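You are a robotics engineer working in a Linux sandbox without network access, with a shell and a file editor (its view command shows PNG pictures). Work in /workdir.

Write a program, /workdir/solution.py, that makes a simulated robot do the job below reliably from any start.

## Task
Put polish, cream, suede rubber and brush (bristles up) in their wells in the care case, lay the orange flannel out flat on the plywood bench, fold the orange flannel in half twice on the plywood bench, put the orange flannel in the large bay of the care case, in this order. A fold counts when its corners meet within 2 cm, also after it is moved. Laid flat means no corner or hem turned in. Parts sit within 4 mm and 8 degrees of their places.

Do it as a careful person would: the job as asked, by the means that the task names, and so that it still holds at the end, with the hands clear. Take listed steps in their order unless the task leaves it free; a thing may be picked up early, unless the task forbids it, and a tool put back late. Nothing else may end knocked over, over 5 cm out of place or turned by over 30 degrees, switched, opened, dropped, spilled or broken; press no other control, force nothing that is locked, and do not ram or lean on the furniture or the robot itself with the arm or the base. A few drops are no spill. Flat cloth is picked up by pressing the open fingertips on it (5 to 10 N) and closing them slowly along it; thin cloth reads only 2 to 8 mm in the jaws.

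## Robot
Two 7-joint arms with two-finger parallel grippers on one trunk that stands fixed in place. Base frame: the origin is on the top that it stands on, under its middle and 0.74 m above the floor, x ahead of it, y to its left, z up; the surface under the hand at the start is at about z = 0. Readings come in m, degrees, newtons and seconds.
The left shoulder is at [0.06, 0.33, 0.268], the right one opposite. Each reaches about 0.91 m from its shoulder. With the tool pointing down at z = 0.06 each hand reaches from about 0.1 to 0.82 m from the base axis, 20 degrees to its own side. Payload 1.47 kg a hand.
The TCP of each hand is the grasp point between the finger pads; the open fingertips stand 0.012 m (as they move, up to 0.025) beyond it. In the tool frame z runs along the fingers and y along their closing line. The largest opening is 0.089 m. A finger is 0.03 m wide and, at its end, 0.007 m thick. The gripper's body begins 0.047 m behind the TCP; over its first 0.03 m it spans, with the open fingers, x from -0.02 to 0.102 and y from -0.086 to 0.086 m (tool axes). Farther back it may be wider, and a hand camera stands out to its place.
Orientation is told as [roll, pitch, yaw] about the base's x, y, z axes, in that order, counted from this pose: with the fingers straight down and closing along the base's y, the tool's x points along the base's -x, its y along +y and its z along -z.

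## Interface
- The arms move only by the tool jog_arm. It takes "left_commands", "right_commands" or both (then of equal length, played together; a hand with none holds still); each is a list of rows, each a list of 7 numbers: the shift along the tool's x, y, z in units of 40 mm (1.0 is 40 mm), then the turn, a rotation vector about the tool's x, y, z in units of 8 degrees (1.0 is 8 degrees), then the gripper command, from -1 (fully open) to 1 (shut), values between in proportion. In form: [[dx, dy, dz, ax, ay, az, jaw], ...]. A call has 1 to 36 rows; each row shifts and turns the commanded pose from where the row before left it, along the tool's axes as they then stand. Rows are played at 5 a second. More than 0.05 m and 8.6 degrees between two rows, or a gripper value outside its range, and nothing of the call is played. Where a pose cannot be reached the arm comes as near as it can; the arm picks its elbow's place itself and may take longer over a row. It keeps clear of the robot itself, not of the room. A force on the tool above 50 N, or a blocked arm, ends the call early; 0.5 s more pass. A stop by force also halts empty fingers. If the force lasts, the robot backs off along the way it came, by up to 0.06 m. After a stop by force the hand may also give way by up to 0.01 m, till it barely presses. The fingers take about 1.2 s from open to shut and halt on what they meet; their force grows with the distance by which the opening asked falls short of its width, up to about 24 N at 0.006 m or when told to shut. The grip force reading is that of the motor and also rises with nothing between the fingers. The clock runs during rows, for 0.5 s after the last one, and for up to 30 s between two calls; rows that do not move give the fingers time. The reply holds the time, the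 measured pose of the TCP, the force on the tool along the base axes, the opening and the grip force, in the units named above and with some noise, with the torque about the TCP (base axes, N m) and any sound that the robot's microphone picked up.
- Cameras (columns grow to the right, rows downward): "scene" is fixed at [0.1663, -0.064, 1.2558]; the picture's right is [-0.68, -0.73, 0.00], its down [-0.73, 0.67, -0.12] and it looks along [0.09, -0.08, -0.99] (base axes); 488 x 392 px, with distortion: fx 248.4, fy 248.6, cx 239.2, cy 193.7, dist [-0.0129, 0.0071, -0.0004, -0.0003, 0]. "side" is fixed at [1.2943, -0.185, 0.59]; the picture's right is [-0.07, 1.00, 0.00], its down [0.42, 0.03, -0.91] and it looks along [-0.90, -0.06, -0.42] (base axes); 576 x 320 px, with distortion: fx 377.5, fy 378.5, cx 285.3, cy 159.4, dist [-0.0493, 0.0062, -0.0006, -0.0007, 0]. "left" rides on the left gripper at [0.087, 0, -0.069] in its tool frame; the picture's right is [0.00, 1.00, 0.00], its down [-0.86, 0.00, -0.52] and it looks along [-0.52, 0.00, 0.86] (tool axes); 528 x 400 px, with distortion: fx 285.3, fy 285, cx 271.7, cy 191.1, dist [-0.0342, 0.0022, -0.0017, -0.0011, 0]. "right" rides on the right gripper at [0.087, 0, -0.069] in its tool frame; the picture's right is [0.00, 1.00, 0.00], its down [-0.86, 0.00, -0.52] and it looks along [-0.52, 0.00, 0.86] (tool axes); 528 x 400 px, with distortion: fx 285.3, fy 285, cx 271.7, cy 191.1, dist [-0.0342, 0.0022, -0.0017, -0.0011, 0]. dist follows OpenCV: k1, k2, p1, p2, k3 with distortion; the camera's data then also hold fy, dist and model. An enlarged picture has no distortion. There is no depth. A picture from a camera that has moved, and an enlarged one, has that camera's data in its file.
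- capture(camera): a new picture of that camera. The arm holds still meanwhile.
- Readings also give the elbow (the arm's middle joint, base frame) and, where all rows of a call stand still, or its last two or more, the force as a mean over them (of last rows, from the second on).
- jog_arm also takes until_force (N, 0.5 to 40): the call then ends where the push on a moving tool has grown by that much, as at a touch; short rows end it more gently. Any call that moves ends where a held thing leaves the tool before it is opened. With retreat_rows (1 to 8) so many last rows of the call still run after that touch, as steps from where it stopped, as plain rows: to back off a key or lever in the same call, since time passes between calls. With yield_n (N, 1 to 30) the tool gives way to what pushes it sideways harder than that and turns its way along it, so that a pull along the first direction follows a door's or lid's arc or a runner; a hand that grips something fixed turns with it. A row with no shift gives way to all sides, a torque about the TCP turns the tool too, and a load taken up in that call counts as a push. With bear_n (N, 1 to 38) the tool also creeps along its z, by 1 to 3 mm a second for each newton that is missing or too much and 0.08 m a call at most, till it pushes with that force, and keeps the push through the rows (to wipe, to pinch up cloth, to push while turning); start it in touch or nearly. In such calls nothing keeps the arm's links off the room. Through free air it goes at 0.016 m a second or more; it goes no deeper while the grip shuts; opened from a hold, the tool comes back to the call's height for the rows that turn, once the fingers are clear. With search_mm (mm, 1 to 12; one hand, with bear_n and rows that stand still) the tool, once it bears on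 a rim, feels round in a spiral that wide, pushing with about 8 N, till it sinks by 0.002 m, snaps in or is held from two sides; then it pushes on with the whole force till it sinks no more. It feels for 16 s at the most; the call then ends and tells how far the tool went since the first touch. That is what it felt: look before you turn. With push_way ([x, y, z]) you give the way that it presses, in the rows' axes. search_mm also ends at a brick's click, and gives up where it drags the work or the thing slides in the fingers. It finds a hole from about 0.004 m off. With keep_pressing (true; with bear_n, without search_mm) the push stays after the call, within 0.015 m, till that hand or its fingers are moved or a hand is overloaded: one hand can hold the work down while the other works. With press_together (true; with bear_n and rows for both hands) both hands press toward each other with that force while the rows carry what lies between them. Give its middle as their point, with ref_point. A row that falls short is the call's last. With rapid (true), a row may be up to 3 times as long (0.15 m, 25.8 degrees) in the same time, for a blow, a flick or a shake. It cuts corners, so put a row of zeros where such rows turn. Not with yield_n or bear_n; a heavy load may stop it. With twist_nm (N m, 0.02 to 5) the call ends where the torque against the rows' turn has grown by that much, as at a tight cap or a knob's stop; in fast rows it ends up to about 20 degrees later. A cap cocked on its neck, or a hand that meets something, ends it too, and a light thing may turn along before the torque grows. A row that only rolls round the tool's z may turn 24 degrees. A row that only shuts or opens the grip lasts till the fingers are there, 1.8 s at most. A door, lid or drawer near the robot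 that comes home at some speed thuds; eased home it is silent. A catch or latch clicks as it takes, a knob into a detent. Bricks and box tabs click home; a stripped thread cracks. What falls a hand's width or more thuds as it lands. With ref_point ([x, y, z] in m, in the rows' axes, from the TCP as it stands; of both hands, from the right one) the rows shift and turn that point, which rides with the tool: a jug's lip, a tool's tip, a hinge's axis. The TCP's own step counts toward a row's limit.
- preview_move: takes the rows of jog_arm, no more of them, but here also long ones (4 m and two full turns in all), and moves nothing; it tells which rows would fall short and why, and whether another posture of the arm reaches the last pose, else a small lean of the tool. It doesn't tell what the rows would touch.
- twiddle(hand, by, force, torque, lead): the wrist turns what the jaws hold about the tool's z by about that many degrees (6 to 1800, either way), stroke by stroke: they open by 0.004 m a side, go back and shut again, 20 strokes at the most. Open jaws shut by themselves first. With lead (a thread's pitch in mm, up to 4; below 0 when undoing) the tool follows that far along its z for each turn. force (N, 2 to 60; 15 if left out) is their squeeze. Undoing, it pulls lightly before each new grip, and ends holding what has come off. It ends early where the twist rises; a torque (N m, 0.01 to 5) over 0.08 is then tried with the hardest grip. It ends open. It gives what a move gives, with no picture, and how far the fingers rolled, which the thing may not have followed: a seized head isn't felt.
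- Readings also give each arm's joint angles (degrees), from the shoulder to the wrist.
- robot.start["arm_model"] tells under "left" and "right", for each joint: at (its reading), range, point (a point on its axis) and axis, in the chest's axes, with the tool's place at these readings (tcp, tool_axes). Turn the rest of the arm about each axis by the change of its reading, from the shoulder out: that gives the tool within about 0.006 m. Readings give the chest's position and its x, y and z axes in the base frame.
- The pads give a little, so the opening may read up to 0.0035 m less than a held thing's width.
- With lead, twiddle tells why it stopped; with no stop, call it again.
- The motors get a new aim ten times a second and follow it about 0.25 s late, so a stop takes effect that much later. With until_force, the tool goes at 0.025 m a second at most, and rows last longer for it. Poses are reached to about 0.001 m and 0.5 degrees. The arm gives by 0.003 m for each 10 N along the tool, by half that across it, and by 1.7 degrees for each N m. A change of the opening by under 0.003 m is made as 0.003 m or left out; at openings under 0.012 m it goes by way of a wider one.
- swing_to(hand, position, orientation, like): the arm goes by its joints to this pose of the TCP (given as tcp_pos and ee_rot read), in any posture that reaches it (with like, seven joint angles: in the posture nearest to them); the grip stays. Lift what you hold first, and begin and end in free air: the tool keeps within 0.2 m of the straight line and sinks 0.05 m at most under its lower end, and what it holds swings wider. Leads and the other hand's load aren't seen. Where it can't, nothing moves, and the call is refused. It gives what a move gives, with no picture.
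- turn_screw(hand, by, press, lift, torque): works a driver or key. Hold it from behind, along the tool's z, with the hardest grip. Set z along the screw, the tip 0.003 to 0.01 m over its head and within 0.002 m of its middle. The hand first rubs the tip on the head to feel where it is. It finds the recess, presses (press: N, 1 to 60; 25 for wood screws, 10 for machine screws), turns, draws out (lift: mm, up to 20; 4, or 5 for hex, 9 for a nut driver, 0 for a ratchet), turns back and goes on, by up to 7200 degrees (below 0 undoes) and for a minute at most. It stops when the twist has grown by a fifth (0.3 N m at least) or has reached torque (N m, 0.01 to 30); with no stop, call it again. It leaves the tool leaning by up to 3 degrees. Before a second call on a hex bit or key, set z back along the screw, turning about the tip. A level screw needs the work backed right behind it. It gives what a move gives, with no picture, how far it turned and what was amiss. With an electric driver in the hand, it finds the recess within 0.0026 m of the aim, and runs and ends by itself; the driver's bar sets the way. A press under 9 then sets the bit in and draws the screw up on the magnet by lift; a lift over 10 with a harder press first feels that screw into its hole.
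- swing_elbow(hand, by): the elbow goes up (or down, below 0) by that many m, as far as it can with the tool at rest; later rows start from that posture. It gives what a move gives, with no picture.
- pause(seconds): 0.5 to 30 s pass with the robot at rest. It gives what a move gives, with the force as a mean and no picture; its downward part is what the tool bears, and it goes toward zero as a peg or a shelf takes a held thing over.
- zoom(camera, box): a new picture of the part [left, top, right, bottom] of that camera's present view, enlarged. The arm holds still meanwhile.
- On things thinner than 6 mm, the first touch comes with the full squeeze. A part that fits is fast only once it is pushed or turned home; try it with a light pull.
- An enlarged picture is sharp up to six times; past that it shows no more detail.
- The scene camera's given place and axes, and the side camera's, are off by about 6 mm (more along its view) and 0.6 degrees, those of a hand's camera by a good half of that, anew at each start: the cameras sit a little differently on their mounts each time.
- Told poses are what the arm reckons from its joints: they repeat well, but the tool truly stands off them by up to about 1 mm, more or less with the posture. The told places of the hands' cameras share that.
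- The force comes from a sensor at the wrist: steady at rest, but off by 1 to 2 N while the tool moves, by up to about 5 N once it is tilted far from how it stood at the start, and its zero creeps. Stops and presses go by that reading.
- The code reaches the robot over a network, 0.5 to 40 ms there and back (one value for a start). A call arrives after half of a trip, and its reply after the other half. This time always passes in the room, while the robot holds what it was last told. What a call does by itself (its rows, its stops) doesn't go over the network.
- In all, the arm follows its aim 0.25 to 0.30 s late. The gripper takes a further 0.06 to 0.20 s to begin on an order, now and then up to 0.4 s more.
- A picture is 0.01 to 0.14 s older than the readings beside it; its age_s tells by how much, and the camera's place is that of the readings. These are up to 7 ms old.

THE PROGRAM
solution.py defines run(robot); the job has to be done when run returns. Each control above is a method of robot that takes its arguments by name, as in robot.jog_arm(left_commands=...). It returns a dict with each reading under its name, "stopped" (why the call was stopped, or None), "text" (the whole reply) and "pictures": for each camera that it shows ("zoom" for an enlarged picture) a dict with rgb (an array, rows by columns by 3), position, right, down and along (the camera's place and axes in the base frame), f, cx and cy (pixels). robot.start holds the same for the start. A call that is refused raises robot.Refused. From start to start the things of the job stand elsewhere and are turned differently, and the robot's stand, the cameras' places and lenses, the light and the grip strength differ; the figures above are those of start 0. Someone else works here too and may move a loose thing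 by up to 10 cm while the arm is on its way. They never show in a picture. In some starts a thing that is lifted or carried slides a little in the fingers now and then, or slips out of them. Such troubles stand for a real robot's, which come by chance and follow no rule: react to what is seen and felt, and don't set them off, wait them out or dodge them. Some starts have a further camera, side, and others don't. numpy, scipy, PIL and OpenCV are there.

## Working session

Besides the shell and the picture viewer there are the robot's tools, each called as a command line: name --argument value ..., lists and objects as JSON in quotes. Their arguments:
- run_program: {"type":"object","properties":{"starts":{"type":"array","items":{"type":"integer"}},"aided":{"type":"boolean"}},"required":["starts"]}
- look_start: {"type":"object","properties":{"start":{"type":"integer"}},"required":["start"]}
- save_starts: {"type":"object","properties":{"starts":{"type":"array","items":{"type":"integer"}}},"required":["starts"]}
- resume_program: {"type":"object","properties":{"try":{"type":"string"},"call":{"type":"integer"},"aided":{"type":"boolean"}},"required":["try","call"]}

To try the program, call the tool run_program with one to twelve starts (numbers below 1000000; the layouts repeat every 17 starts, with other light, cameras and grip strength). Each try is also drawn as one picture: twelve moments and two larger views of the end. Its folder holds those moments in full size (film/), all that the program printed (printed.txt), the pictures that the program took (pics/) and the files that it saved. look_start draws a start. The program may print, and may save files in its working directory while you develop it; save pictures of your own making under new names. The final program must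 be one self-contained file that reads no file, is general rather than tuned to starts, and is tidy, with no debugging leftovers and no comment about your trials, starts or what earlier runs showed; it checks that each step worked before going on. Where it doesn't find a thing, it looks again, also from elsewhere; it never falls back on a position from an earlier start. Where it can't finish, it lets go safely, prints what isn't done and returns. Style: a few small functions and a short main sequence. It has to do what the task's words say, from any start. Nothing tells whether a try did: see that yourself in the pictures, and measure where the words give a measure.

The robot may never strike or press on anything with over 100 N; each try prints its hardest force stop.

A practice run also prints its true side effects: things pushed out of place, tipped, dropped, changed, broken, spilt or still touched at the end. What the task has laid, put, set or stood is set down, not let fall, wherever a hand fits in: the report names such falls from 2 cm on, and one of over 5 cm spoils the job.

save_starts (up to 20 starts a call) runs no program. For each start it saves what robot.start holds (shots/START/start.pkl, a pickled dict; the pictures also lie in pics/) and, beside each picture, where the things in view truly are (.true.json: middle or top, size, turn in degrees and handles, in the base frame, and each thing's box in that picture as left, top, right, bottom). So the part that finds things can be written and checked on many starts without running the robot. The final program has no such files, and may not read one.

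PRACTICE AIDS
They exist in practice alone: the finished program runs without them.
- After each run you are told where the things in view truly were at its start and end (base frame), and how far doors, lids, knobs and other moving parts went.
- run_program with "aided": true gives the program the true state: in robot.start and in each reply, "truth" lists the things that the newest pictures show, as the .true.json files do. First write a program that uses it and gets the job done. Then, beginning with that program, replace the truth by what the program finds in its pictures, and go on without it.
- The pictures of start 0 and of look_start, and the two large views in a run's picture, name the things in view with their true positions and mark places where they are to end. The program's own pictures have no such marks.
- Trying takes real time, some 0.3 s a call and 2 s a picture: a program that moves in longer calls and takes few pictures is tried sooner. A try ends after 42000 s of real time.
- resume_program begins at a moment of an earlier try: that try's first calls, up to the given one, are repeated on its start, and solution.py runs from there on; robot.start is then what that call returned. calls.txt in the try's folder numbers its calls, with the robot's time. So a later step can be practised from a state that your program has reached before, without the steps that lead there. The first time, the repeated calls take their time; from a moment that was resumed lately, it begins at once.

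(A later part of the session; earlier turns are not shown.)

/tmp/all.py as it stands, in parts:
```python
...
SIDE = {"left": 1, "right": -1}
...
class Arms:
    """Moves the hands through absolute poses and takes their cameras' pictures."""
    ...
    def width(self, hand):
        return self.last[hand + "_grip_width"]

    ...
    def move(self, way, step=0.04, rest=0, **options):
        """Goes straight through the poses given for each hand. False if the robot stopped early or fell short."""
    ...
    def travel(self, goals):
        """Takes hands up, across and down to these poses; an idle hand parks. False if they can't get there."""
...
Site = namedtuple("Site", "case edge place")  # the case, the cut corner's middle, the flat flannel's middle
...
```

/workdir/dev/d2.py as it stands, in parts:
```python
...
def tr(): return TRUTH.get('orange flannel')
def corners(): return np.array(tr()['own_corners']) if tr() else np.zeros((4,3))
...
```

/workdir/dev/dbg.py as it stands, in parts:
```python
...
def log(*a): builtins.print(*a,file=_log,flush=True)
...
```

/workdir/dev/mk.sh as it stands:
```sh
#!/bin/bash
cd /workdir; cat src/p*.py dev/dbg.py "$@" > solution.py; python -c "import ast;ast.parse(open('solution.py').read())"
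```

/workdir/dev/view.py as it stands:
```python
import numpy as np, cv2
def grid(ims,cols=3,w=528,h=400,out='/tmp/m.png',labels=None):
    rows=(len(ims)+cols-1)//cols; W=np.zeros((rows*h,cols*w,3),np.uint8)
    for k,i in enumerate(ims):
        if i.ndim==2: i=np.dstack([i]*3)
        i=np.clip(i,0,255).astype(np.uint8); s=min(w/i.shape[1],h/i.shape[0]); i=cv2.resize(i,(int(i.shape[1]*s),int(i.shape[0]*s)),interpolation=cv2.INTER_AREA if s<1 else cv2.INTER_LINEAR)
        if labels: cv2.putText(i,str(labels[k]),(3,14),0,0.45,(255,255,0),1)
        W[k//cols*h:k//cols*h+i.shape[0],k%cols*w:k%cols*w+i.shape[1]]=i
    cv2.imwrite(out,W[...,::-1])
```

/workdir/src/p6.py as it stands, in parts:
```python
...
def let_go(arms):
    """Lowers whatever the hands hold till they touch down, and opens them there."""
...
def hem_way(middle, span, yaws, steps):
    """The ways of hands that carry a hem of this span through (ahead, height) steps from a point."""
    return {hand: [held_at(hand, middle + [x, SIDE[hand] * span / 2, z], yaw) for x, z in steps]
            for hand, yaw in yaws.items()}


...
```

```bash
cd /workdir; cat dev/cl.sh; for s in 65 66 72 79; do echo "=== $s"; grep -v "POSTURE" runs/066_start$s/log.txt | cut -c1-230 | tail -n +1 | (if [ $s = 65 ]; then cat; else sed -n '/^site/,$p'; fi); done; ls runs/066_start65 runs/066_start66
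```

```text
#!/bin/bash
# cl.sh RUN [grep -v pattern]: the cloth part of the logs
cd /workdir; for d in runs/$1_start*; do echo "== ${d##*_}"; (grep -q '^site' $d/log.txt && sed -n '/^site/,$p' $d/log.txt || tail -5 $d/log.txt) | sed 's/np.float64//g; s/array//g; s/<genexpr>:[0-9]*>//; s/ cast .*//; s/, /,/g' | grep -v -E "${2:-^zzz}" | cut -c1-150; done
=== 65
measure_part t=58 ('polish', ([0.222, -0.315, 0.024], 0, [0.1, 0.1, -0.5, 0]))
measure_part t=70 ('cream', ([0.195, -0.019, 0.033], 0, [-0.1, 0.3, 0.0, 0]))
measure_part t=83 ('rubber', ([0.241, 0.077, 0.014], 125, [1.1, 2.5, 1.9, 0]))
measure_part t=95 ('brush', ([0.217, -0.147, 0.028], 0, [-0.5, 0.0, 0.0, 0]))
approach t=105 left [0.22, -0.31, 0.05, 247.2, -23.97, 10.08] [263. -26.   3.] of 20
still_there t=105 True
pick t=111 (True, 0.054)
case_still_at t=114 (np.True_, np.True_)
  release at [ 0.4534 -0.0922  0.0572] [-0.1  0.   0.2] 0.054
measure_part t=129 ('polish', ([0.453, -0.093, 0.03], 0, [0.9, 0.1, -0.5, 0]))
approach t=136 left [0.19, -0.02, 0.06, 103.7, -0.0, -0.0] [105.   0.  -0.] of 20
still_there t=136 True
pick t=141 (True, 0.04)
case_still_at t=144 (np.True_, np.True_)
  release at [ 0.4525 -0.0266  0.0655] [ 0.1 -0.1  0.2] 0.04
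measure_part t=159 ('cream', ([0.452, -0.026, 0.038], 0, [-0.6, 1.0, 0.0, 0]))
approach t=170 right [0.24, 0.08, 0.04, -100.53, -16.62, 4.52] [-90.  38.  -0.] of 20
still_there t=170 True
pick t=175 (True, 0.0516)
  release at [0.243  0.0852 0.0471] [-0.2  0.8  0.1] 0.0505
measure_part t=203 ('rubber', ([0.241, 0.078, 0.021], 23, [0.2, 0.2, -3.5, 29]))
approach t=211 right [0.24, 0.09, 0.04, -98.77, -21.28, -8.72] [-90.   0.   0.] of 12
still_there t=211 True
pick t=220 (True, 0.0505)
  release at [ 0.3809 -0.2223  0.0547] [0.5 0.6 0. ] 0.0483
measure_part t=238 ('rubber', ([0.381, -0.225, 0.029], 0, [0.5, 0.4, 0.0, 0]))
END t312 open 0.45 g [84, 131] z [1, 14, 49, 41]
=== 66
site [ 0.394 -0.061 -1.161] edge err out/along [1.7 5.4] front err 2.8 cast {'left': array([-0.0391,  0.0069,  0.    ]), 'right': array([0.0167, 0.0109, 0.    ])} mount {'left': array([ 0.0025, -0.0022,  0.0022, -0.0521,  0.2609, 
#0 f t360 [191, 162] dent 75 r23 s22 [] open 0.22 g [90, 93] z [5, 2, 44, 4]
   pinch F15-F15 l=3.6 r=2.5 [2.4, 3.6]
   sp 140>182
#1 f t431 [262, 257] dent 101 r23 s57 [] open 0.57 g [81, 127] z [21, 21, 1, 19]
   pinch b7-F17 l=1.8 r=3.5 [2.9, 1.6]
   sp 198>294
  STOP t 492.2 stopped in row 28 (right hand): the held thing left the tool; the commanded pose is now the measured jog_arm {} [[2.0, 19.1, -7.2, 113.3, 3.0, 47.8, 83.2], [43.3, 37.1, -5.9, 88.2, 4.3, 43.6, -54.2]]
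  MISHAP t501 flatten:1355><genexpr>:1355>spread:1641>spread:1317>go:1105 [0.0029, 0.0004]
END t567 open 0.22 g [33, 40] z [-737, -721, -732, -738]
=== 72
site [ 0.392 -0.059  0.036] edge err out/along [-1.5  4.9] front err -0.1 cast {'left': array([0.0495, 0.0509, 0.    ]), 'right': array([0.0465, 0.0286, 0.    ])} mount {'left': array([ 0.0055,  0.0026, -0.0004, -0.0388,  0.0783, 
#0 f t317 [193, 187] dent 56 r26 s32 [] open 0.33 g [97, 112] z [1, 2, 23, 3]
   pinch F7-d1 l=6.7 r1=1.5 [3.2, 2.3]
   sp 121>121
#1 f t384 [298, 213] dent 57 r18 s63 [] open 0.63 g [169, 198] z [18, 1, 2, 7]
   empty34 [1.6, 2.3]
   empty45 [1.6]
   pinch c0-F2>/0/45 l=1.4 r1=1.4 [2.0, 2.3]
   sp 132>138
#2 f t461 [253, 212] dent 69 r22 s50 [] open 0.50 g [90, 103] z [1, 4, 2, 9]
   pinch F2-a0>/45/0 l2=2.4 r1=1.6 [3.2, 2.3]
   sp 152>170
#3 f t526 [265, 254] dent 108 r17 s52 [] open 0.53 g [14, 125] z [8, 6, 1, 1]
   empty34 [1.3, 3.6]
   pinch d1-F1</0/45 l=1.3 r1=1.6 [6.8, 2.9]
  STOP t 564.5 stopped in row 5 (left hand): the held thing left the tool; the commanded pose is now the measured o jog_arm {} [[16.9, -16.0, 0.8, 148.3, 1.0, 48.9, 53.4], [61.3, 6.6, 4.9, 128.5, -4.3, 31.5, -10.1]]
  MISHAP t564 flatten:1355><genexpr>:1355>spread:1641>spread:1312>hang_up:1235>go:1105 [0.0, 0.0029]
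#4 f t584 [255, 243] dent 97 r23 s46 [] open 0.47 g [66, 139] z [1, 7, 1, 1]
   pinch d1-F2> l=2.1 r=1.2 [3.6, 2.9]
   sp 151>181
#5 f t651 [293, 282] dent 106 r13 s70 [] open 0.70 g [46, 164] z [1, 1, 2, 2]
   pinch b1-a2 l=1.3 r=1.2 [2.3, 2.3]
   sp 223>241
#6 f t712 [299, 261] dent 23 r13 s84 [] open 0.84 g [194, 228] z [2, 3, 1, 1]
   pinch c0-d0 l=1.5 r=1.3 [2.3, 2.9]
   sp 238>250
#7 f t778 [299, 267] dent 8 r8 s90 [] open 0.91 g [238, 238] z [1, 1, 3, 14]
   pinch b1-a1 l=1.5 r=1.2 [2.3, 2.9]
   EDGE
#8 f t831 [300, 224] dent 12 r9 s74 [] open 0.78 g [233, 237] z [-69, -73, 1, 2]
#9 f t863 [299, 297] dent 10 r7 s100 [0] open 1.00 g [285, 294] z [1, 1, 2, 3]
fold_once
   pinch  l=1.4 r=1.1 [2.9, 2.3]
#10 f t922 [302, 153] dent 7 r3 s51 [1] open 0.52 top-low [[-1, 4, 2], [-3, 5, 1]]
fold_again
#11 f t946 [299, 152] dent 8 r7 s51 [1] open 0.52 top-low [[2, 5, 1], [2, 5, 1]]
   faces 0.0029 [-0.3 -1.2  5.2]
#12 f t976 [153, 152] dent 7 r12 s26 [2] open 0.26 G 10 [[0, 1, 1], [1, -2, 7], [-5, -1, 5], [4, 2, 3]]
put_in_bay
#13 f t1003 [152, 151] dent 7 r10 s26 [2] open 0.27 G 9 [[1, 0, 1], [-2, 1, 7], [5, 2, 5], [-3, -3, 3]]
#14 f t1024 [152, 150] dent 7 r9 s26 [2] open 0.26 G 10 [[1, -1, 1], [-2, 2, 7], [5, 2, 5], [-4, -3, 2]]
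   faces 0.0049 [-1.2 -1.4  7.2]
#15 f t1086 [152, 149] dent 17 r7 s24 [] open 0.25 G 39 [[-1, 22, 21], [0, -17, 18], [6, -7, 18], [-5, 2, 21]]
END t1090 open 0.25 G 39 [[-1, 22, 21], [0, -17, 18], [6, -7, 18], [-5, 2, 21]]
=== 79
site [ 0.393 -0.061 -0.081] edge err out/along [-0.5  4.6] front err 1.4 cast {'left': array([-0.024, -0.033,  0.   ]), 'right': array([-0.0274, -0.0395,  0.    ])} mount {'left': array([ 0.0004, -0.0023, -0.0029, -0.0446,  0.0086
#0 f t238 [205, 179] dent 56 r29 s31 [] open 0.32 g [89, 123] z [1, 2, 1, 3]
   pinch F7-d0/45/0 l=6.2 r=1.3 [2.9, 2.3]
   sp 115>115
#1 f t303 [293, 235] dent 39 r20 s63 [] open 0.62 g [99, 192] z [2, 2, 2, 4]
   empty34 [0.0, 3.9]
   pinch F1-c0</0/45 l=1.0 r1=1.4 [2.9, 2.9]
   sp 140>140
#2 f t374 [285, 233] dent 95 r23 s51 [] open 0.51 g [103, 156] z [1, 1, 8, 6]
   pinch a0-F2 l=1.2 r=2.6 [2.3, 2.3]
#3 f t441 [267, 243] dent 138 r23 s44 [] open 0.45 g [107, 157] z [1, 1, 1, 3]
   pinch a9-b1</-45/0 l2=1.5 r=1.9 [2.1, 3.6]
   sp 163>169
#4 f t504 [298, 147] dent 56 r20 s33 [] open 0.34 g [43, 52] z [15, 11, 14, 28]
   no:a7-F15>
   pinch a7-d2 l2=1.4 r=3.9 [2.3, 2.9]
#5 f t566 [325, 222] dent 78 r22 s58 [] open 0.59 g [148, 207] z [7, 3, 1, 11]
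   pinch F0-c0</0/45 l=0.9 r=1.2 [2.1, 2.9]
   sp 128>140
#6 f t630 [263, 260] dent 67 r21 s63 [] open 0.63 g [90, 132] z [5, 8, 3, 2]
   pinch a0-F0</0/45 l=0.9 r1=2.1 [2.3, 2.9]
   sp 138>162
#7 f t692 [287, 255] dent 127 r25 s51 [] open 0.52 g [83, 190] z [18, 10, 17, 1]
   pinch d3-F6>/0/45 l=1.1 r=3.2 [2.9, 2.3]
   sp 130>142
#8 f t753 [257, 210] dent 76 r25 s47 [] open 0.48 g [84, 97] z [5, 1, 6, 3]
   pinch a0-b0 l=1.1 r=1.3 [2.3, 2.1]
   sp 127>229
#9 f t832 [297, 270] dent 17 r12 s88 [] open 0.87 g [206, 237] z [7, 11, 1, 1]
   pinch d1-c1 l=1.2 r=1.1 [2.9, 2.3]
   EDGE
#10 f t884 [296, 236] dent 5 r10 s80 [] open 0.83 g [240, 245] z [1, 1, -55, -59]
#11 f t914 [299, 297] dent 6 r6 s101 [0] open 1.00 g [291, 293] z [1, 1, 1, 1]
fold_once
   pinch  l=1.1 r=1.2 [2.9, 2.9]
#12 f t963 [299, 151] dent 10 r4 s51 [1] open 0.51 top-low [[-1, 2, 2], [-2, 2, 1]]
fold_again
#13 f t984 [298, 151] dent 10 r5 s50 [1] open 0.51 top-low [[1, 2, 1], [-1, 3, 2]]
   faces 0.0029 [-0.5 -0.1  3. ]
#14 f t1013 [154, 153] dent 7 r9 s26 [2] open 0.27 G 12 [[-6, 4, 5], [4, -2, 2], [3, -4, 2], [-1, 2, 6]]
put_in_bay
#15 f t1038 [154, 154] dent 7 r7 s26 [2] open 0.27 G 11 [[6, -3, 5], [-3, 2, 3], [-2, 4, 2], [-1, -3, 6]]
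#16 f t1056 [154, 152] dent 7 r6 s26 [2] open 0.27 G 11 [[6, -3, 4], [-4, 2, 2], [-2, 5, 1], [0, -3, 6]]
   faces 0.0047 [-1.4 -0.6  7. ]
#17 f t1115 [152, 147] dent 11 r3 s25 [2] open 0.27 G 22 [[6, -1, 21], [-4, -3, 20], [-3, 13, 23], [1, -9, 23]]
END t1119 open 0.27 G 22 [[6, -1, 21], [-4, -3, 20], [-3, 13, 23], [1, -9, 23]]
runs/066_start65:
calls.txt
film
film.png
log.txt
pics
printed.txt
solution.py

runs/066_start66:
calls.txt
f00.jpg
f01.jpg
film
film.png
log.txt
pics
printed.txt
solution.py
top_00f.pkl
top_01f.pkl
```

View /workdir/runs/066_start65/film.png

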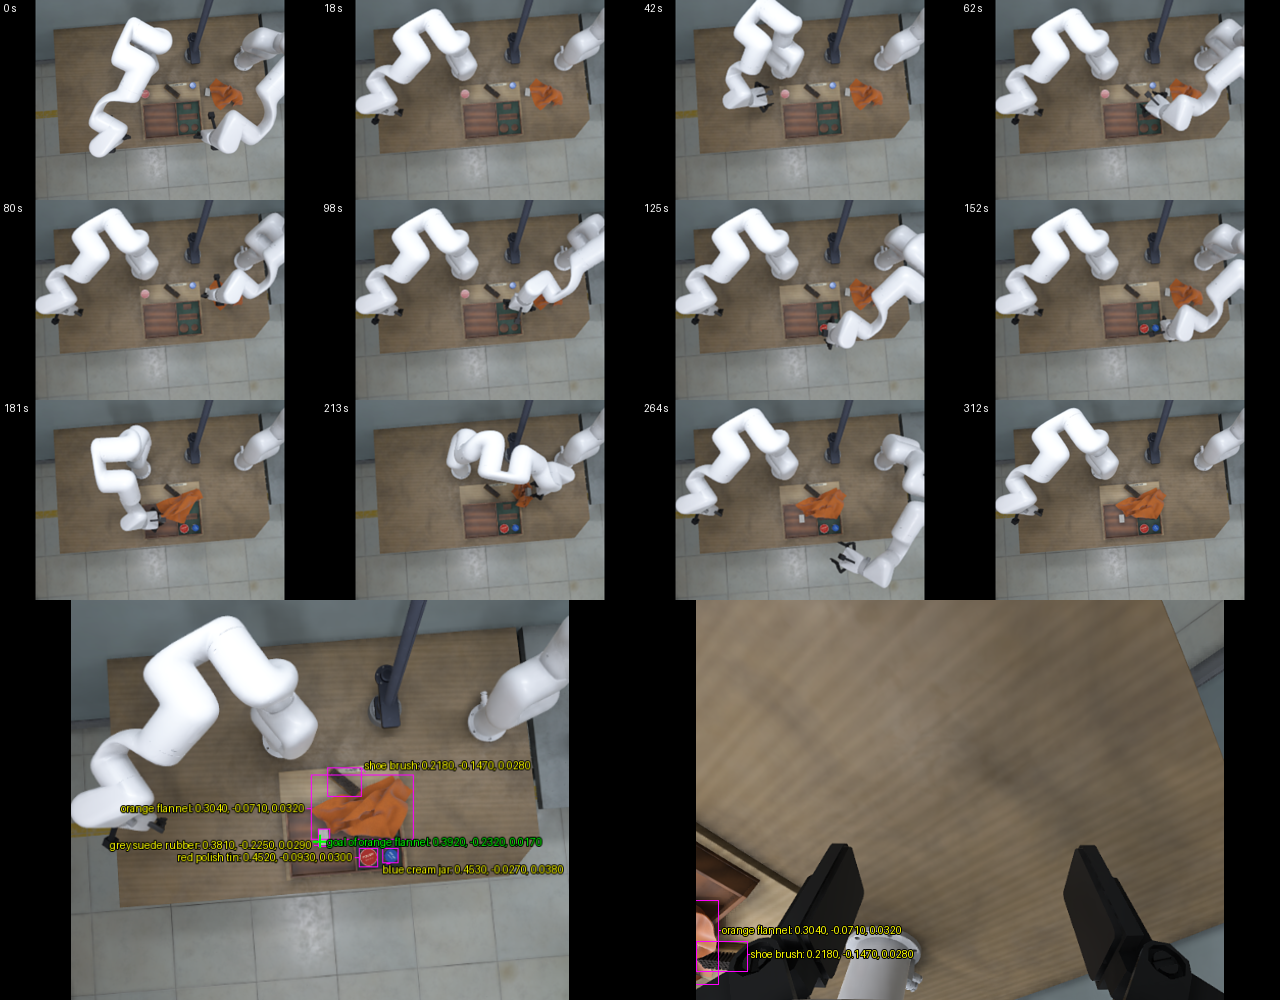

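View /workdir/runs/066_start66/film.png

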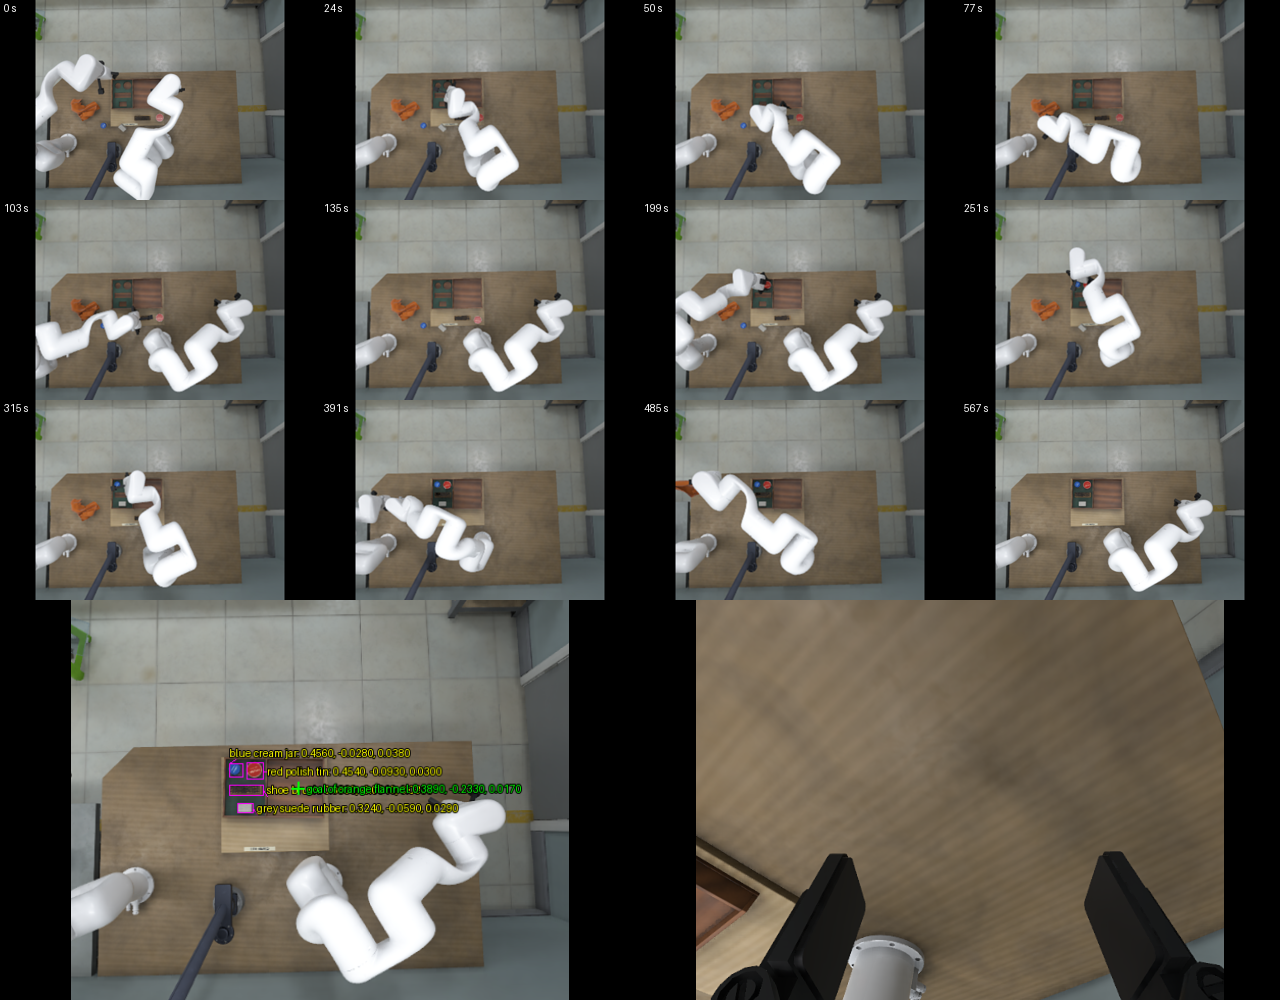

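```bash
cd /workdir; ls runs/066_start65/pics | head -80 | tr '\n' ' '; echo; ls runs/066_start66/film; tail -45 runs/066_start66/calls.txt | cut -c1-200
```

```text
000_left.json 000_left.png 000_right.json 000_right.png 000_scene.json 000_scene.png 000_side.json 000_side.png 004_left.json 004_left.png 006_zoom.json 006_zoom.png 008_zoom.json 008_zoom.png 013_zoom.json 013_zoom.png 015_zoom.json 015_zoom.png 019_zoom.json 019_zoom.png 024_zoom.json 024_zoom.png 026_zoom.json 026_zoom.png 030_left.json 030_left.png 036_zoom.json 036_zoom.png 043_zoom.json 043_zoom.png 050_zoom.json 050_zoom.png 054_left.json 054_left.png 058_zoom.json 058_zoom.png 062_zoom.json 062_zoom.png 064_zoom.json 064_zoom.png 067_left.json 067_left.png 071_zoom.json 071_zoom.png 075_zoom.json 075_zoom.png 077_zoom.json 077_zoom.png 080_left.json 080_left.png 084_zoom.json 084_zoom.png 088_zoom.json 088_zoom.png 090_zoom.json 090_zoom.png 093_zoom.json 093_zoom.png 099_left.json 099_left.png 105_left.json 105_left.png 116_zoom.json 116_zoom.png 118_zoom.json 118_zoom.png 120_zoom.json 120_zoom.png 122_zoom.json 122_zoom.png 128_left.json 128_left.png 134_left.json 134_left.png 144_zoom.json 144_zoom.png 148_zoom.json 148_zoom.png 151_zoom.json 151_zoom.png 
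00_0s.png
01_24s.png
02_50s.png
03_77s.png
04_103s.png
05_135s.png
06_199s.png
07_251s.png
08_315s.png
09_391s.png
10_485s.png
11_567s.png
311 482.6 s jog_arm
312 483.8 s jog_arm
313 484.9 s jog_arm
314 486.1 s jog_arm
315 492.2 s jog_arm
316 500.0 s jog_arm
317 501.0 s jog_arm
318 501.8 s jog_arm
319 504.8 s jog_arm
320 506.1 s jog_arm
321 507.2 s jog_arm
322 510.5 s swing_to
323 512.6 s swing_to
324 512.6 s preview_move
325 513.9 s jog_arm
326 513.9 s zoom
327 519.0 s swing_to
328 519.0 s zoom
329 521.6 s swing_to
330 521.6 s zoom
331 524.4 s swing_to
332 524.4 s zoom
333 527.8 s swing_to
334 530.7 s swing_to
335 530.7 s preview_move
336 532.0 s jog_arm
337 532.0 s zoom
338 534.8 s swing_to
339 534.8 s zoom
340 537.7 s swing_to
341 541.0 s swing_to
342 541.0 s zoom
343 544.6 s swing_to
344 544.6 s zoom
345 547.7 s swing_to
346 552.5 s swing_to
347 552.5 s zoom
348 556.7 s swing_to
349 560.1 s swing_to
350 560.1 s zoom
351 562.5 s swing_to
352 562.5 s zoom
353 564.2 s swing_to
354 564.2 s zoom
355 567.3 s swing_to
```

```bash
cd /workdir; ls runs/066_start65/pics | grep png | tr '\n' ' ' | cut -c500-1200; python - <<'E'
import cv2,numpy as np,glob
fs=['runs/066_start66/film/10_485s.png','runs/066_start66/f01.jpg','runs/066_start66/pics/326_zoom.png','runs/066_start65/pics/071_zoom.png','runs/066_start65/pics/075_zoom.png','runs/066_start65/pics/077_zoom.png']
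ims=[cv2.resize(cv2.imread(f),(480,364)) for f in fs]
cv2.imwrite('/tmp/m.png',np.vstack([np.hstack(ims[:3]),np.hstack(ims[3:])]))
E
```

```text
_zoom.png 151_zoom.png 154_zoom.png 160_right.png 180_zoom.png 184_zoom.png 188_zoom.png 190_zoom.png 195_right.png 210_zoom.png 212_zoom.png 215_zoom.png 217_zoom.png 219_zoom.png 220_zoom.png 222_right.png 224_zoom.png 226_zoom.png 227_zoom.png 229_right.png 232_right.png 235_left.png 237_left.png 240_left.png 242_zoom.png 244_zoom.png 245_zoom.png 248_right.png 251_left.png 255_right.png 258_left.png 260_left.png 262_zoom.png 264_zoom.png 265_zoom.png 268_left.png 271_right.png 274_left.png [ WARN:0@0.039] global loadsave.cpp:275 findDecoder imread_('runs/066_start66/pics/326_zoom.png'): can't open/read file: check file path/integrity
Traceback (most recent call last):
  File "<stdin>", line 3, in <module>
cv2.error: OpenCV(4.12.0) /io/opencv/modules/imgproc/src/resize.cpp:4208: error: (-215:Assertion failed) !ssize.empty() in function 'resize'
```

View /tmp/m.png

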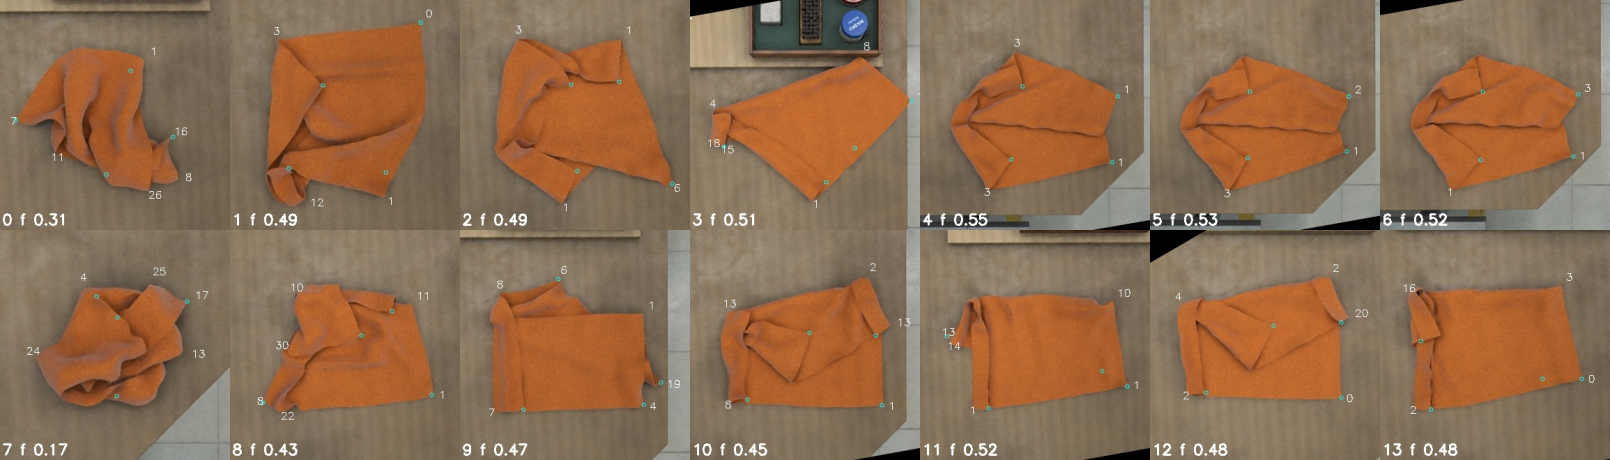

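```bash
cd /workdir; ls runs/066_start66/pics | grep png | tail -14 | tr '\n' ' '; python - <<'E'
import cv2,numpy as np,glob
p=sorted(glob.glob('runs/066_start66/pics/*.png'))
fs=['runs/066_start66/film/10_485s.png','runs/066_start66/f01.jpg',p[-12],'runs/066_start65/pics/071_zoom.png','runs/066_start65/pics/075_zoom.png','runs/066_start65/pics/077_zoom.png']
ims=[cv2.resize(cv2.imread(f),(480,364)) for f in fs]
cv2.imwrite('/tmp/m.png',np.vstack([np.hstack(ims[:3]),np.hstack(ims[3:])]))
E
```

```text
322_zoom.png 324_zoom.png 368_zoom.png 370_zoom.png 372_zoom.png 374_zoom.png 379_zoom.png 381_zoom.png 385_zoom.png 387_zoom.png 390_zoom.png 393_zoom.png 395_zoom.png 397_zoom.png 
```

View /tmp/m.png

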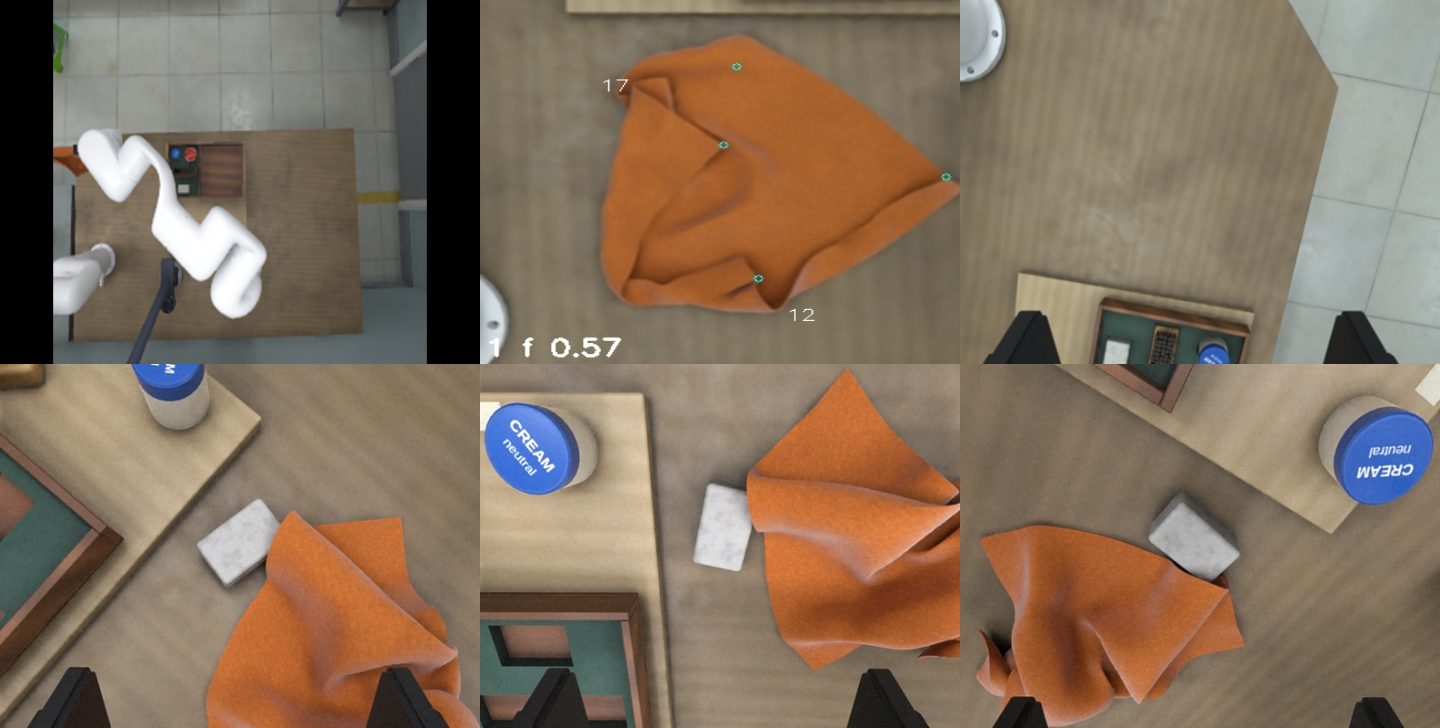

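```bash
cd /workdir; cat dev/g.py; cat dev/bay.py; python dev/g.py 4 380 066_start72:14,15 066_start79:16,17; ls runs/066_start77/f*.jpg | tail -2
```

```text
import sys,glob,cv2; sys.path.insert(0,'/workdir/dev')
from view import grid
F=[]
for a in sys.argv[3:]:
    run,nums=a.split(':'); F+=['/workdir/runs/%s/f%02d.jpg'%(run,int(n)) for n in nums.split(',')]
w=int(sys.argv[2]); grid([cv2.imread(f)[...,::-1] for f in F],int(sys.argv[1]),w,w)
import sys,glob,pickle,numpy as np,itertools
for d in sorted(sum([glob.glob('/workdir/runs/%s_start*'%r) for r in sys.argv[1:]],[])):
    T=[pickle.load(open(f,'rb'))[1] for f in sorted(glob.glob(d+'/top_*f.pkl'))]
    T=[t for t in T if t and np.ptp(np.array(t['own_corners']),axis=0).max()<0.06]
    if len(T)<3 or min(c[2] for c in T[-1]['own_corners'])<0.014: continue
    order=np.argsort(np.array(T[-1]['own_corners'])[:,2]+np.array(T[-2]['own_corners'])[:,2]+np.array(T[0]['own_corners'])[:,2])
    out=[]
    for t,a in ((T[0],225),(T[-2],45),(T[-1],90)):
        C=np.array(t['own_corners'])[order]*1000; G=max(np.linalg.norm(p-q) for p,q in itertools.combinations(C,2)); C-=C[0]; a=np.radians(a)
        out.append('G%2d o%-13s s%-12s'%(G,(C[1:,:2]@[np.cos(a),np.sin(a)]).round().astype(int).tolist(),(C[1:,:2]@[-np.sin(a),np.cos(a)]).round().astype(int).tolist()))
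    print(d[14:].replace('_start',' ').ljust(7),' | '.join(out).replace(', ',' '))
runs/066_start77/f13.jpg
runs/066_start77/f14.jpg
```

View /tmp/m.png

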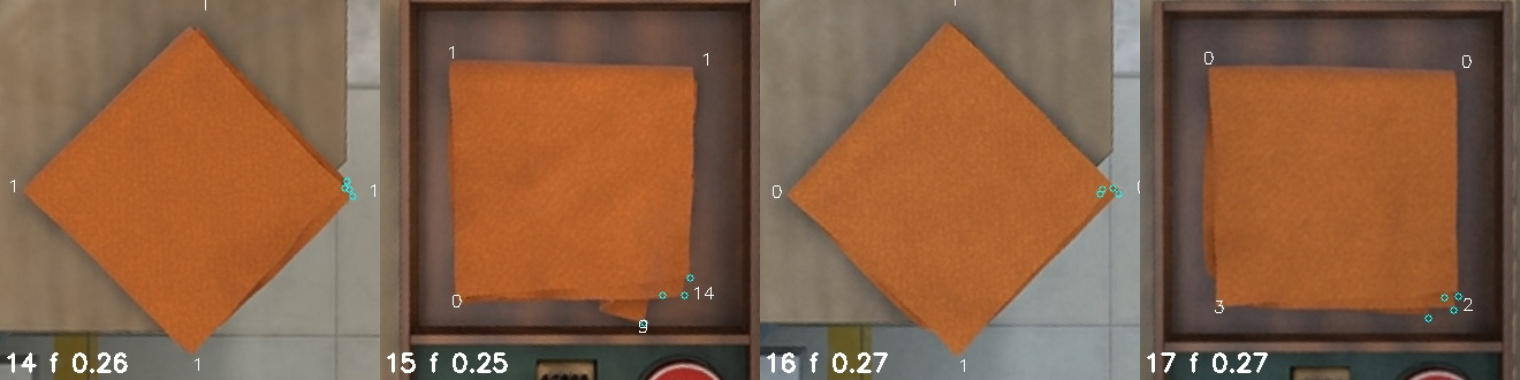

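```bash
cd /workdir; python dev/bay.py '05?' '06?' | cut -c1-150; cat dev/b1.py dev/only.py; grep -l "put_in_bay" runs/*/solution.py | wc -l; grep -l "def put_in_bay" dev/*.py
```

```text
050 4   G18 o[-15 -12 1] s[-6 -5 -4] | G18 o[-15 -11 1] s[-5 -4 -4] | G17 o[-13 -11 0] s[-1 -2 -3]
052 0   G 7 o[-3 4 3]    s[-1 -1 1]  | G 5 o[-3 3 1]    s[-1 -1 0]  | G 7 o[-2 0 -3]   s[-3 -4 -3]
052 1   G 6 o[-4 2 -1]   s[-2 -2 1]  | G 6 o[-3 3 0]    s[-1 -1 1]  | G11 o[-2 -3 -9]  s[-3 -3 -3]
052 4   G22 o[6 1 6]     s[14 -3 3]  | G17 o[8 1 6]     s[11 -3 1]  | G16 o[3 1 -1]    s[2 -2 -4] 
052 7   G14 o[-7 -14 -4] s[3 1 1]    | G14 o[-8 -14 -4] s[4 3 1]    | G16 o[-4 -16 -7] s[8 3 0]   
055 10  G18 o[10 -7 4]   s[3 -4 3]   | G18 o[10 -7 4]   s[3 -3 4]   | G13 o[7 -6 -3]   s[-2 -6 -2]
055 12  G 7 o[-3 4 2]    s[-3 -3 -1] | G13 o[-1 5 4]    s[-4 -4 -2] | G11 o[-3 0 -4]   s[-2 -5 -4]
055 15  G26 o[6 -7 -8]   s[3 -6 4]   | G23 o[5 -8 -7]   s[2 -5 6]   | G29 o[-5 -14 -21] s[-1 -7 1] 
055 6   G10 o[5 -5 4]    s[4 -1 2]   | G12 o[6 -5 5]    s[4 -1 2]   | G10 o[1 -3 -2]   s[-1 -2 -3]
059 13  G13 o[13 0 11]   s[-1 -1 1]  | G13 o[13 0 12]   s[-1 -1 1]  | G10 o[10 0 8]    s[-3 -3 -1]
059 4   G17 o[-7 11 9]   s[-1 -1 1]  | G17 o[-7 11 9]   s[-1 -2 1]  | G17 o[-10 7 5]   s[-2 -3 -2]
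059 8   G13 o[6 11 12]   s[-4 -4 -4] | G13 o[6 11 12]   s[-4 -5 -4] | G12 o[4 6 6]     s[-6 -7 -7]
062 34  G 7 o[-4 -1 -6]  s[-2 -1 0]  | G10 o[-1 1 -3]   s[-1 0 1]   | G13 o[-2 -4 -12] s[0 1 0]   
062 35  G12 o[-2 -6 -6]  s[-4 -4 -4] | G15 o[1 -1 -2]   s[-1 -1 -1] | G12 o[2 -5 -8]   s[-1 -4 -3]
062 36  G 5 o[-1 0 -1]   s[-2 -3 -1] | G10 o[1 2 1]     s[-2 -2 -1] | G11 o[-1 -7 -9]  s[-2 -6 -5]
062 37  G 6 o[1 2 3]     s[-3 -1 -3] | G 9 o[-1 -1 8]   s[1 -5 -1]  | G14 o[-11 -12 -4] s[-5 -8 0] 
062 38  G11 o[-5 -1 -10] s[-1 1 3]   | G14 o[-4 0 -8]   s[-1 1 4]   | G14 o[-3 -1 -14] s[-1 1 0]  
062 43  G 8 o[-4 0 -3]   s[-2 0 3]   | G 9 o[-4 1 -1]   s[-2 1 5]   | G12 o[-3 -4 -9]  s[-1 -1 3] 
062 45  G 6 o[-1 0 -1]   s[-1 0 0]   | G 9 o[-1 1 1]    s[-1 1 1]   | G 7 o[-1 -2 -4]  s[-2 -2 -3]
062 46  G 8 o[1 7 7]     s[-4 -1 -1] | G 8 o[1 7 7]     s[-4 -1 0]  | G 5 o[0 1 -1]    s[-4 -2 -2]
062 48  G 8 o[2 6 4]     s[-2 0 2]   | G10 o[2 5 4]     s[-2 1 1]   | G 6 o[2 2 -2]    s[-3 -2 -2]
062 49  G 8 o[-1 5 1]    s[-3 2 2]   | G10 o[-2 4 1]    s[-4 1 2]   | G10 o[-7 -1 -8]  s[-5 -1 -1]
062 50  G11 o[-4 0 -8]   s[-3 0 2]   | G12 o[-4 0 -8]   s[-1 1 4]   | G23 o[-23 -9 -19] s[-5 -4 -3]
065 51  G 8 o[4 6 7]     s[-2 -3 1]  | G 8 o[3 6 7]     s[-1 -3 1]  | G 6 o[3 2 1]     s[-3 -5 -2]
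065 52  G12 o[2 11 8]    s[-2 2 5]   | G12 o[2 11 8]    s[-2 2 5]   | G 7 o[2 4 0]     s[-4 -1 0] 
065 53  G 7 o[-4 3 -4]   s[-3 0 2]   | G 8 o[-4 4 -4]   s[-3 -1 2]  | G14 o[-4 -3 -13] s[-3 -2 0] 
065 54  G14 o[-4 8 5]    s[-3 5 6]   | G14 o[-2 11 8]   s[-2 4 7]   | G10 o[-2 8 0]    s[-2 2 4]  
065 55  G 9 o[-1 5 6]    s[-1 1 2]   | G11 o[-1 6 8]    s[-1 1 2]   | G 5 o[-2 0 -1]   s[-2 -1 -1]
065 56  G12 o[2 8 6]     s[-2 3 4]   | G13 o[2 8 7]     s[-2 3 4]   | G 8 o[1 3 0]     s[-4 1 1]  
065 57  G12 o[3 9 11]    s[-3 1 2]   | G12 o[2 9 11]    s[-2 1 2]   | G 6 o[3 4 4]     s[-4 -2 -2]
065 59  G 9 o[-1 -2 -6]  s[0 -2 -2]  | G14 o[-1 -1 -6]  s[-1 -3 -4] | G19 o[-3 -8 -17] s[-3 -6 -7]
065 60  G 6 o[1 2 0]     s[-4 -5 -4] | G 9 o[1 3 0]     s[-4 -6 -6] | G11 o[0 0 -5]    s[-5 -8 -9]
065 61  G10 o[2 6 8]     s[-2 -3 -2] | G10 o[3 6 8]     s[-3 -3 -2] | G 9 o[3 1 2]     s[-3 -6 -6]
065 62  G10 o[-5 6 0]    s[-1 0 0]   | G10 o[-5 6 0]    s[-1 0 0]   | G12 o[-11 -2 -10] s[-3 -5 -5]
066 58  G 7 o[-5 2 -3]   s[-4 -1 0]  | G 7 o[-5 1 -3]   s[-2 0 1]   | G 9 o[-3 0 -7]   s[-3 -2 -1]
066 63  G 7 o[-1 4 -1]   s[-3 -1 -1] | G 7 o[-1 4 0]    s[-3 0 0]   | G15 o[-8 -5 -12] s[-5 -3 -5]
066 64  G 7 o[-4 4 0]    s[-4 -4 0]  | G 6 o[-4 3 -1]   s[-4 -4 -1] | G 9 o[-4 0 -5]   s[-5 -6 -4]
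066 67  G11 o[8 0 7]     s[0 -1 0]   | G11 o[7 0 6]     s[1 0 0]    | G 9 o[4 1 1]     s[-4 -2 -4]
066 69  G 8 o[3 8 6]     s[-1 -2 2]  | G 9 o[4 9 7]     s[-1 -2 1]  | G 6 o[3 4 2]     s[-3 -4 -2]
066 72  G10 o[-4 5 -1]   s[-1 2 3]   | G 9 o[-5 4 -4]   s[-2 2 2]   | G39 o[-17 -16 -27] s[-11 -25 -28]
066 75  G14 o[4 11 14]   s[-1 -3 0]  | G13 o[4 10 13]   s[-2 -3 -1] | G11 o[3 8 10]    s[-2 -5 -4]
066 77  G12 o[-5 6 -6]   s[-4 0 1]   | G12 o[-4 7 -5]   s[-4 0 1]   | G18 o[-11 -4 -18] s[-6 -4 -4]
066 79  G12 o[1 10 5]    s[3 -6 -4]  | G11 o[1 9 4]     s[3 -5 -5]  | G22 o[12 8 -1]   s[10 -6 -8]
066 84  G62 o[-6 -8 -26] s[-6 -1 50] | G10 o[-4 -3 -4]  s[-5 -6 -1] | G15 o[-4 -8 -14] s[-4 -6 -4]
TMAX=1300
INBAY=[0]; _pib=put_in_bay
def put_in_bay(*a):
    INBAY[0]=1; ORD[0]=None
    try: return _pib(*a)
    finally: INBAY[0]=0
_mv2=Arms.move; ORD=[None]
def _m2(s,way,*a,**kw):
    r=_mv2(s,way,*a,**kw)
    if INBAY[0] and s.at['left'][1]<0 and s.at['left'][2]<0.12:
        s.robot.capture(camera='left'); C=corners()*1000
        log('   bay',(C[:,1]+(233 if C[:,1].mean()>-900 else 0)).round().astype(int).tolist(),C[:,2].round().astype(int).tolist())
    return r
Arms.move=_m2
TMAX=640
def pack_parts(arms):
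    case=find_case(arms)
    for hand in SIDE: calibrate(arms,hand,case)
    return case
TMAX=560
_fo=fold_once
def fold_once(*a): raise Unfinished('flat')
181
dev/b1.py
```

```bash
cd /workdir; cat > dev/r1.py <<'E'
def run(robot):
    arms=Arms(robot); r=arms.robot
    def snap(tag):
        o=r.capture(camera='scene'); r.capture(camera='left'); r.capture(camera='right')
        log(tag,o['clock'],arms.at['left'][:4],arms.at['right'][:4],[arms.width(h) for h in SIDE],corners().round(3).tolist(),tr() and tr()['centre'])
    snap('start')
    site=Site(np.array([0.394,-0.061,0]),np.array([0.49,0.41,0]),np.array([0.39,0.212,0]))
    yaws={h:arms.at[h][3] for h in SIDE}; mid=site.place+[0,0.015,0]
    for h in SIDE: arms.at[h][6]=0
    for st in [(0.1,0.055),(0,0.048),(-0.1,0.04)]:
        arms.move(hem_way(mid,0.294,yaws,[st]),step=0.01); snap(str(st))
    arms.holding|=set(SIDE); let_go(arms); snap('let go')
    arms.travel({}); snap('parked')
E
dev/mk.sh dev/d2.py dev/r1.py
```

```text
(no output)
```

resume_program --try "066_start66" --call 315 --aided true

```text
start 66: the program crashed; ended at 492 s after 3 calls; force stops 0; side effects: care flannel is still touched; picture: runs/067_start66/film.png
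truly, at the start (base frame, m): red polish tin middle [0.222, -0.315, 0.025], turned 90.0 degrees; blue cream jar middle [0.176, 0.072, 0.021], turned 153.0 degrees; shoe brush middle [0.222, -0.195, 0.028], turned 90.0 degrees; grey suede rubber middle [0.158, -0.056, 0.021], turned -136.0 degrees; orange flannel middle [0.287, 0.219, 0.02], its own corners [[0.368, 0.234, 0.005], [0.283, 0.296, 0.002], [0.268, 0.214, 0.044], [0.347, 0.147, 0.004]], 22% lying open; plywood bench top [0.152, -0.21, 0.0], turned 90.0 degrees; large bay of the care case top [0.392, -0.232, 0.017], turned 90.0 degrees; wooden care case middle [0.392, -0.16, 0.027], turned 90.0 degrees; care kit board middle [0.337, -0.16, 0.006], turned 90.0 degrees
truly, at the end (base frame, m): red polish tin middle [0.454, -0.093, 0.03], turned 105.0 degrees; blue cream jar middle [0.456, -0.028, 0.038], turned 150.0 degrees; shoe brush middle [0.386, -0.061, 0.033], turned 89.0 degrees; grey suede rubber middle [0.324, -0.059, 0.029], turned -92.0 degrees; orange flannel middle [0.589, 0.326, -0.086], its own corners [[0.676, 0.294, -0.131], [0.596, 0.375, 0.073], [0.639, 0.373, -0.172], [0.539, 0.26, -0.267]], 25% lying open; plywood bench top [0.152, -0.21, 0.0], turned 90.0 degrees; large bay of the care case top [0.389, -0.233, 0.017], turned 89.0 degrees; wooden care case middle [0.391, -0.161, 0.027], turned 89.0 degrees; care kit board middle [0.337, -0.16, 0.006], turned 90.0 degrees
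truly, parts that move: near heel margin turns from 0 (shut) to 80 (open) degrees: 77.1 at the start, 77.1 to 77.1 on the way, 77.1 at the end; near waist margin turns from 0 (shut) to 80 (open) degrees: 75.9 at the start, 75.9 to 75.9 on the way, 75.9 at the end; far heel margin turns from 0 (shut) to 80 (open) degrees: 74.5 at the start, 74.5 to 74.5 on the way, 74.5 at the end; far waist margin turns from 0 (shut) to 80 (open) degrees: 74.1 at the start, 74.1 to 74.1 on the way, 74.1 at the end
Traceback (most recent call last):
  File "solution.py", line 1666, in run
    snap('start')
    ~~~~^^^^^^^^^
  File "solution.py", line 1665, in snap
    log(tag,o['clock'],arms.at['left'][:4],arms.at['right'][:4],[arms.width(h) for h in SIDE],corners().round(3).tolist(),tr() and tr()['centre'])
            ~^^^^^^^^^
KeyError: 'clock'
```

```bash
cd /workdir; sed -i "s/o\['clock'\]/r.clock/" dev/r1.py; dev/mk.sh dev/d2.py dev/r1.py
```

```text
(no output)
```

resume_program --try "066_start66" --call 315 --aided true

```text
start 66: the program ran to its end; ended at 514 s after 27 calls; force stops 0; side effects: care flannel on the floor; picture: runs/068_start66/film.png
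truly, at the start (base frame, m): red polish tin middle [0.222, -0.315, 0.025], turned 90.0 degrees; blue cream jar middle [0.176, 0.072, 0.021], turned 153.0 degrees; shoe brush middle [0.222, -0.195, 0.028], turned 90.0 degrees; grey suede rubber middle [0.158, -0.056, 0.021], turned -136.0 degrees; orange flannel middle [0.287, 0.219, 0.02], its own corners [[0.368, 0.234, 0.005], [0.283, 0.296, 0.002], [0.268, 0.214, 0.044], [0.347, 0.147, 0.004]], 22% lying open; plywood bench top [0.152, -0.21, 0.0], turned 90.0 degrees; large bay of the care case top [0.392, -0.232, 0.017], turned 90.0 degrees; wooden care case middle [0.392, -0.16, 0.027], turned 90.0 degrees; care kit board middle [0.337, -0.16, 0.006], turned 90.0 degrees
truly, at the end (base frame, m): red polish tin middle [0.454, -0.093, 0.03], turned 105.0 degrees; blue cream jar middle [0.456, -0.028, 0.038], turned 150.0 degrees; shoe brush middle [0.386, -0.061, 0.033], turned 89.0 degrees; grey suede rubber middle [0.324, -0.059, 0.029], turned -92.0 degrees; orange flannel middle [0.298, 0.464, -0.723], its own corners [[0.466, 0.457, -0.725], [0.325, 0.492, -0.739], [0.273, 0.502, -0.739], [0.268, 0.413, -0.725]], 21% lying open; plywood bench top [0.152, -0.21, 0.0], turned 90.0 degrees; large bay of the care case top [0.389, -0.233, 0.017], turned 89.0 degrees; near heel margin middle [0.166, 0.673, 0.186], turned to 77.1 degrees (shut 0.0, open 80.0); near waist margin middle [0.17, 0.726, 0.186], turned to 75.9 degrees (shut 0.0, open 80.0); far heel margin middle [0.108, 0.673, 0.186], turned to 74.5 degrees (shut 0.0, open 80.0); far waist margin middle [0.104, 0.726, 0.186], turned to 74.1 degrees (shut 0.0, open 80.0)
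truly, parts that move: near heel margin turns from 0 (shut) to 80 (open) degrees: 77.1 at the start, 77.1 to 77.1 on the way, 77.1 at the end; far heel margin turns from 0 (shut) to 80 (open) degrees: 74.5 at the start, 74.5 to 74.5 on the way, 74.5 at the end; near waist margin turns from 0 (shut) to 80 (open) degrees: 75.9 at the start, 75.9 to 75.9 on the way, 75.9 at the end; far waist margin turns from 0 (shut) to 80 (open) degrees: 74.1 at the start, 74.1 to 74.1 on the way, 74.1 at the end
```

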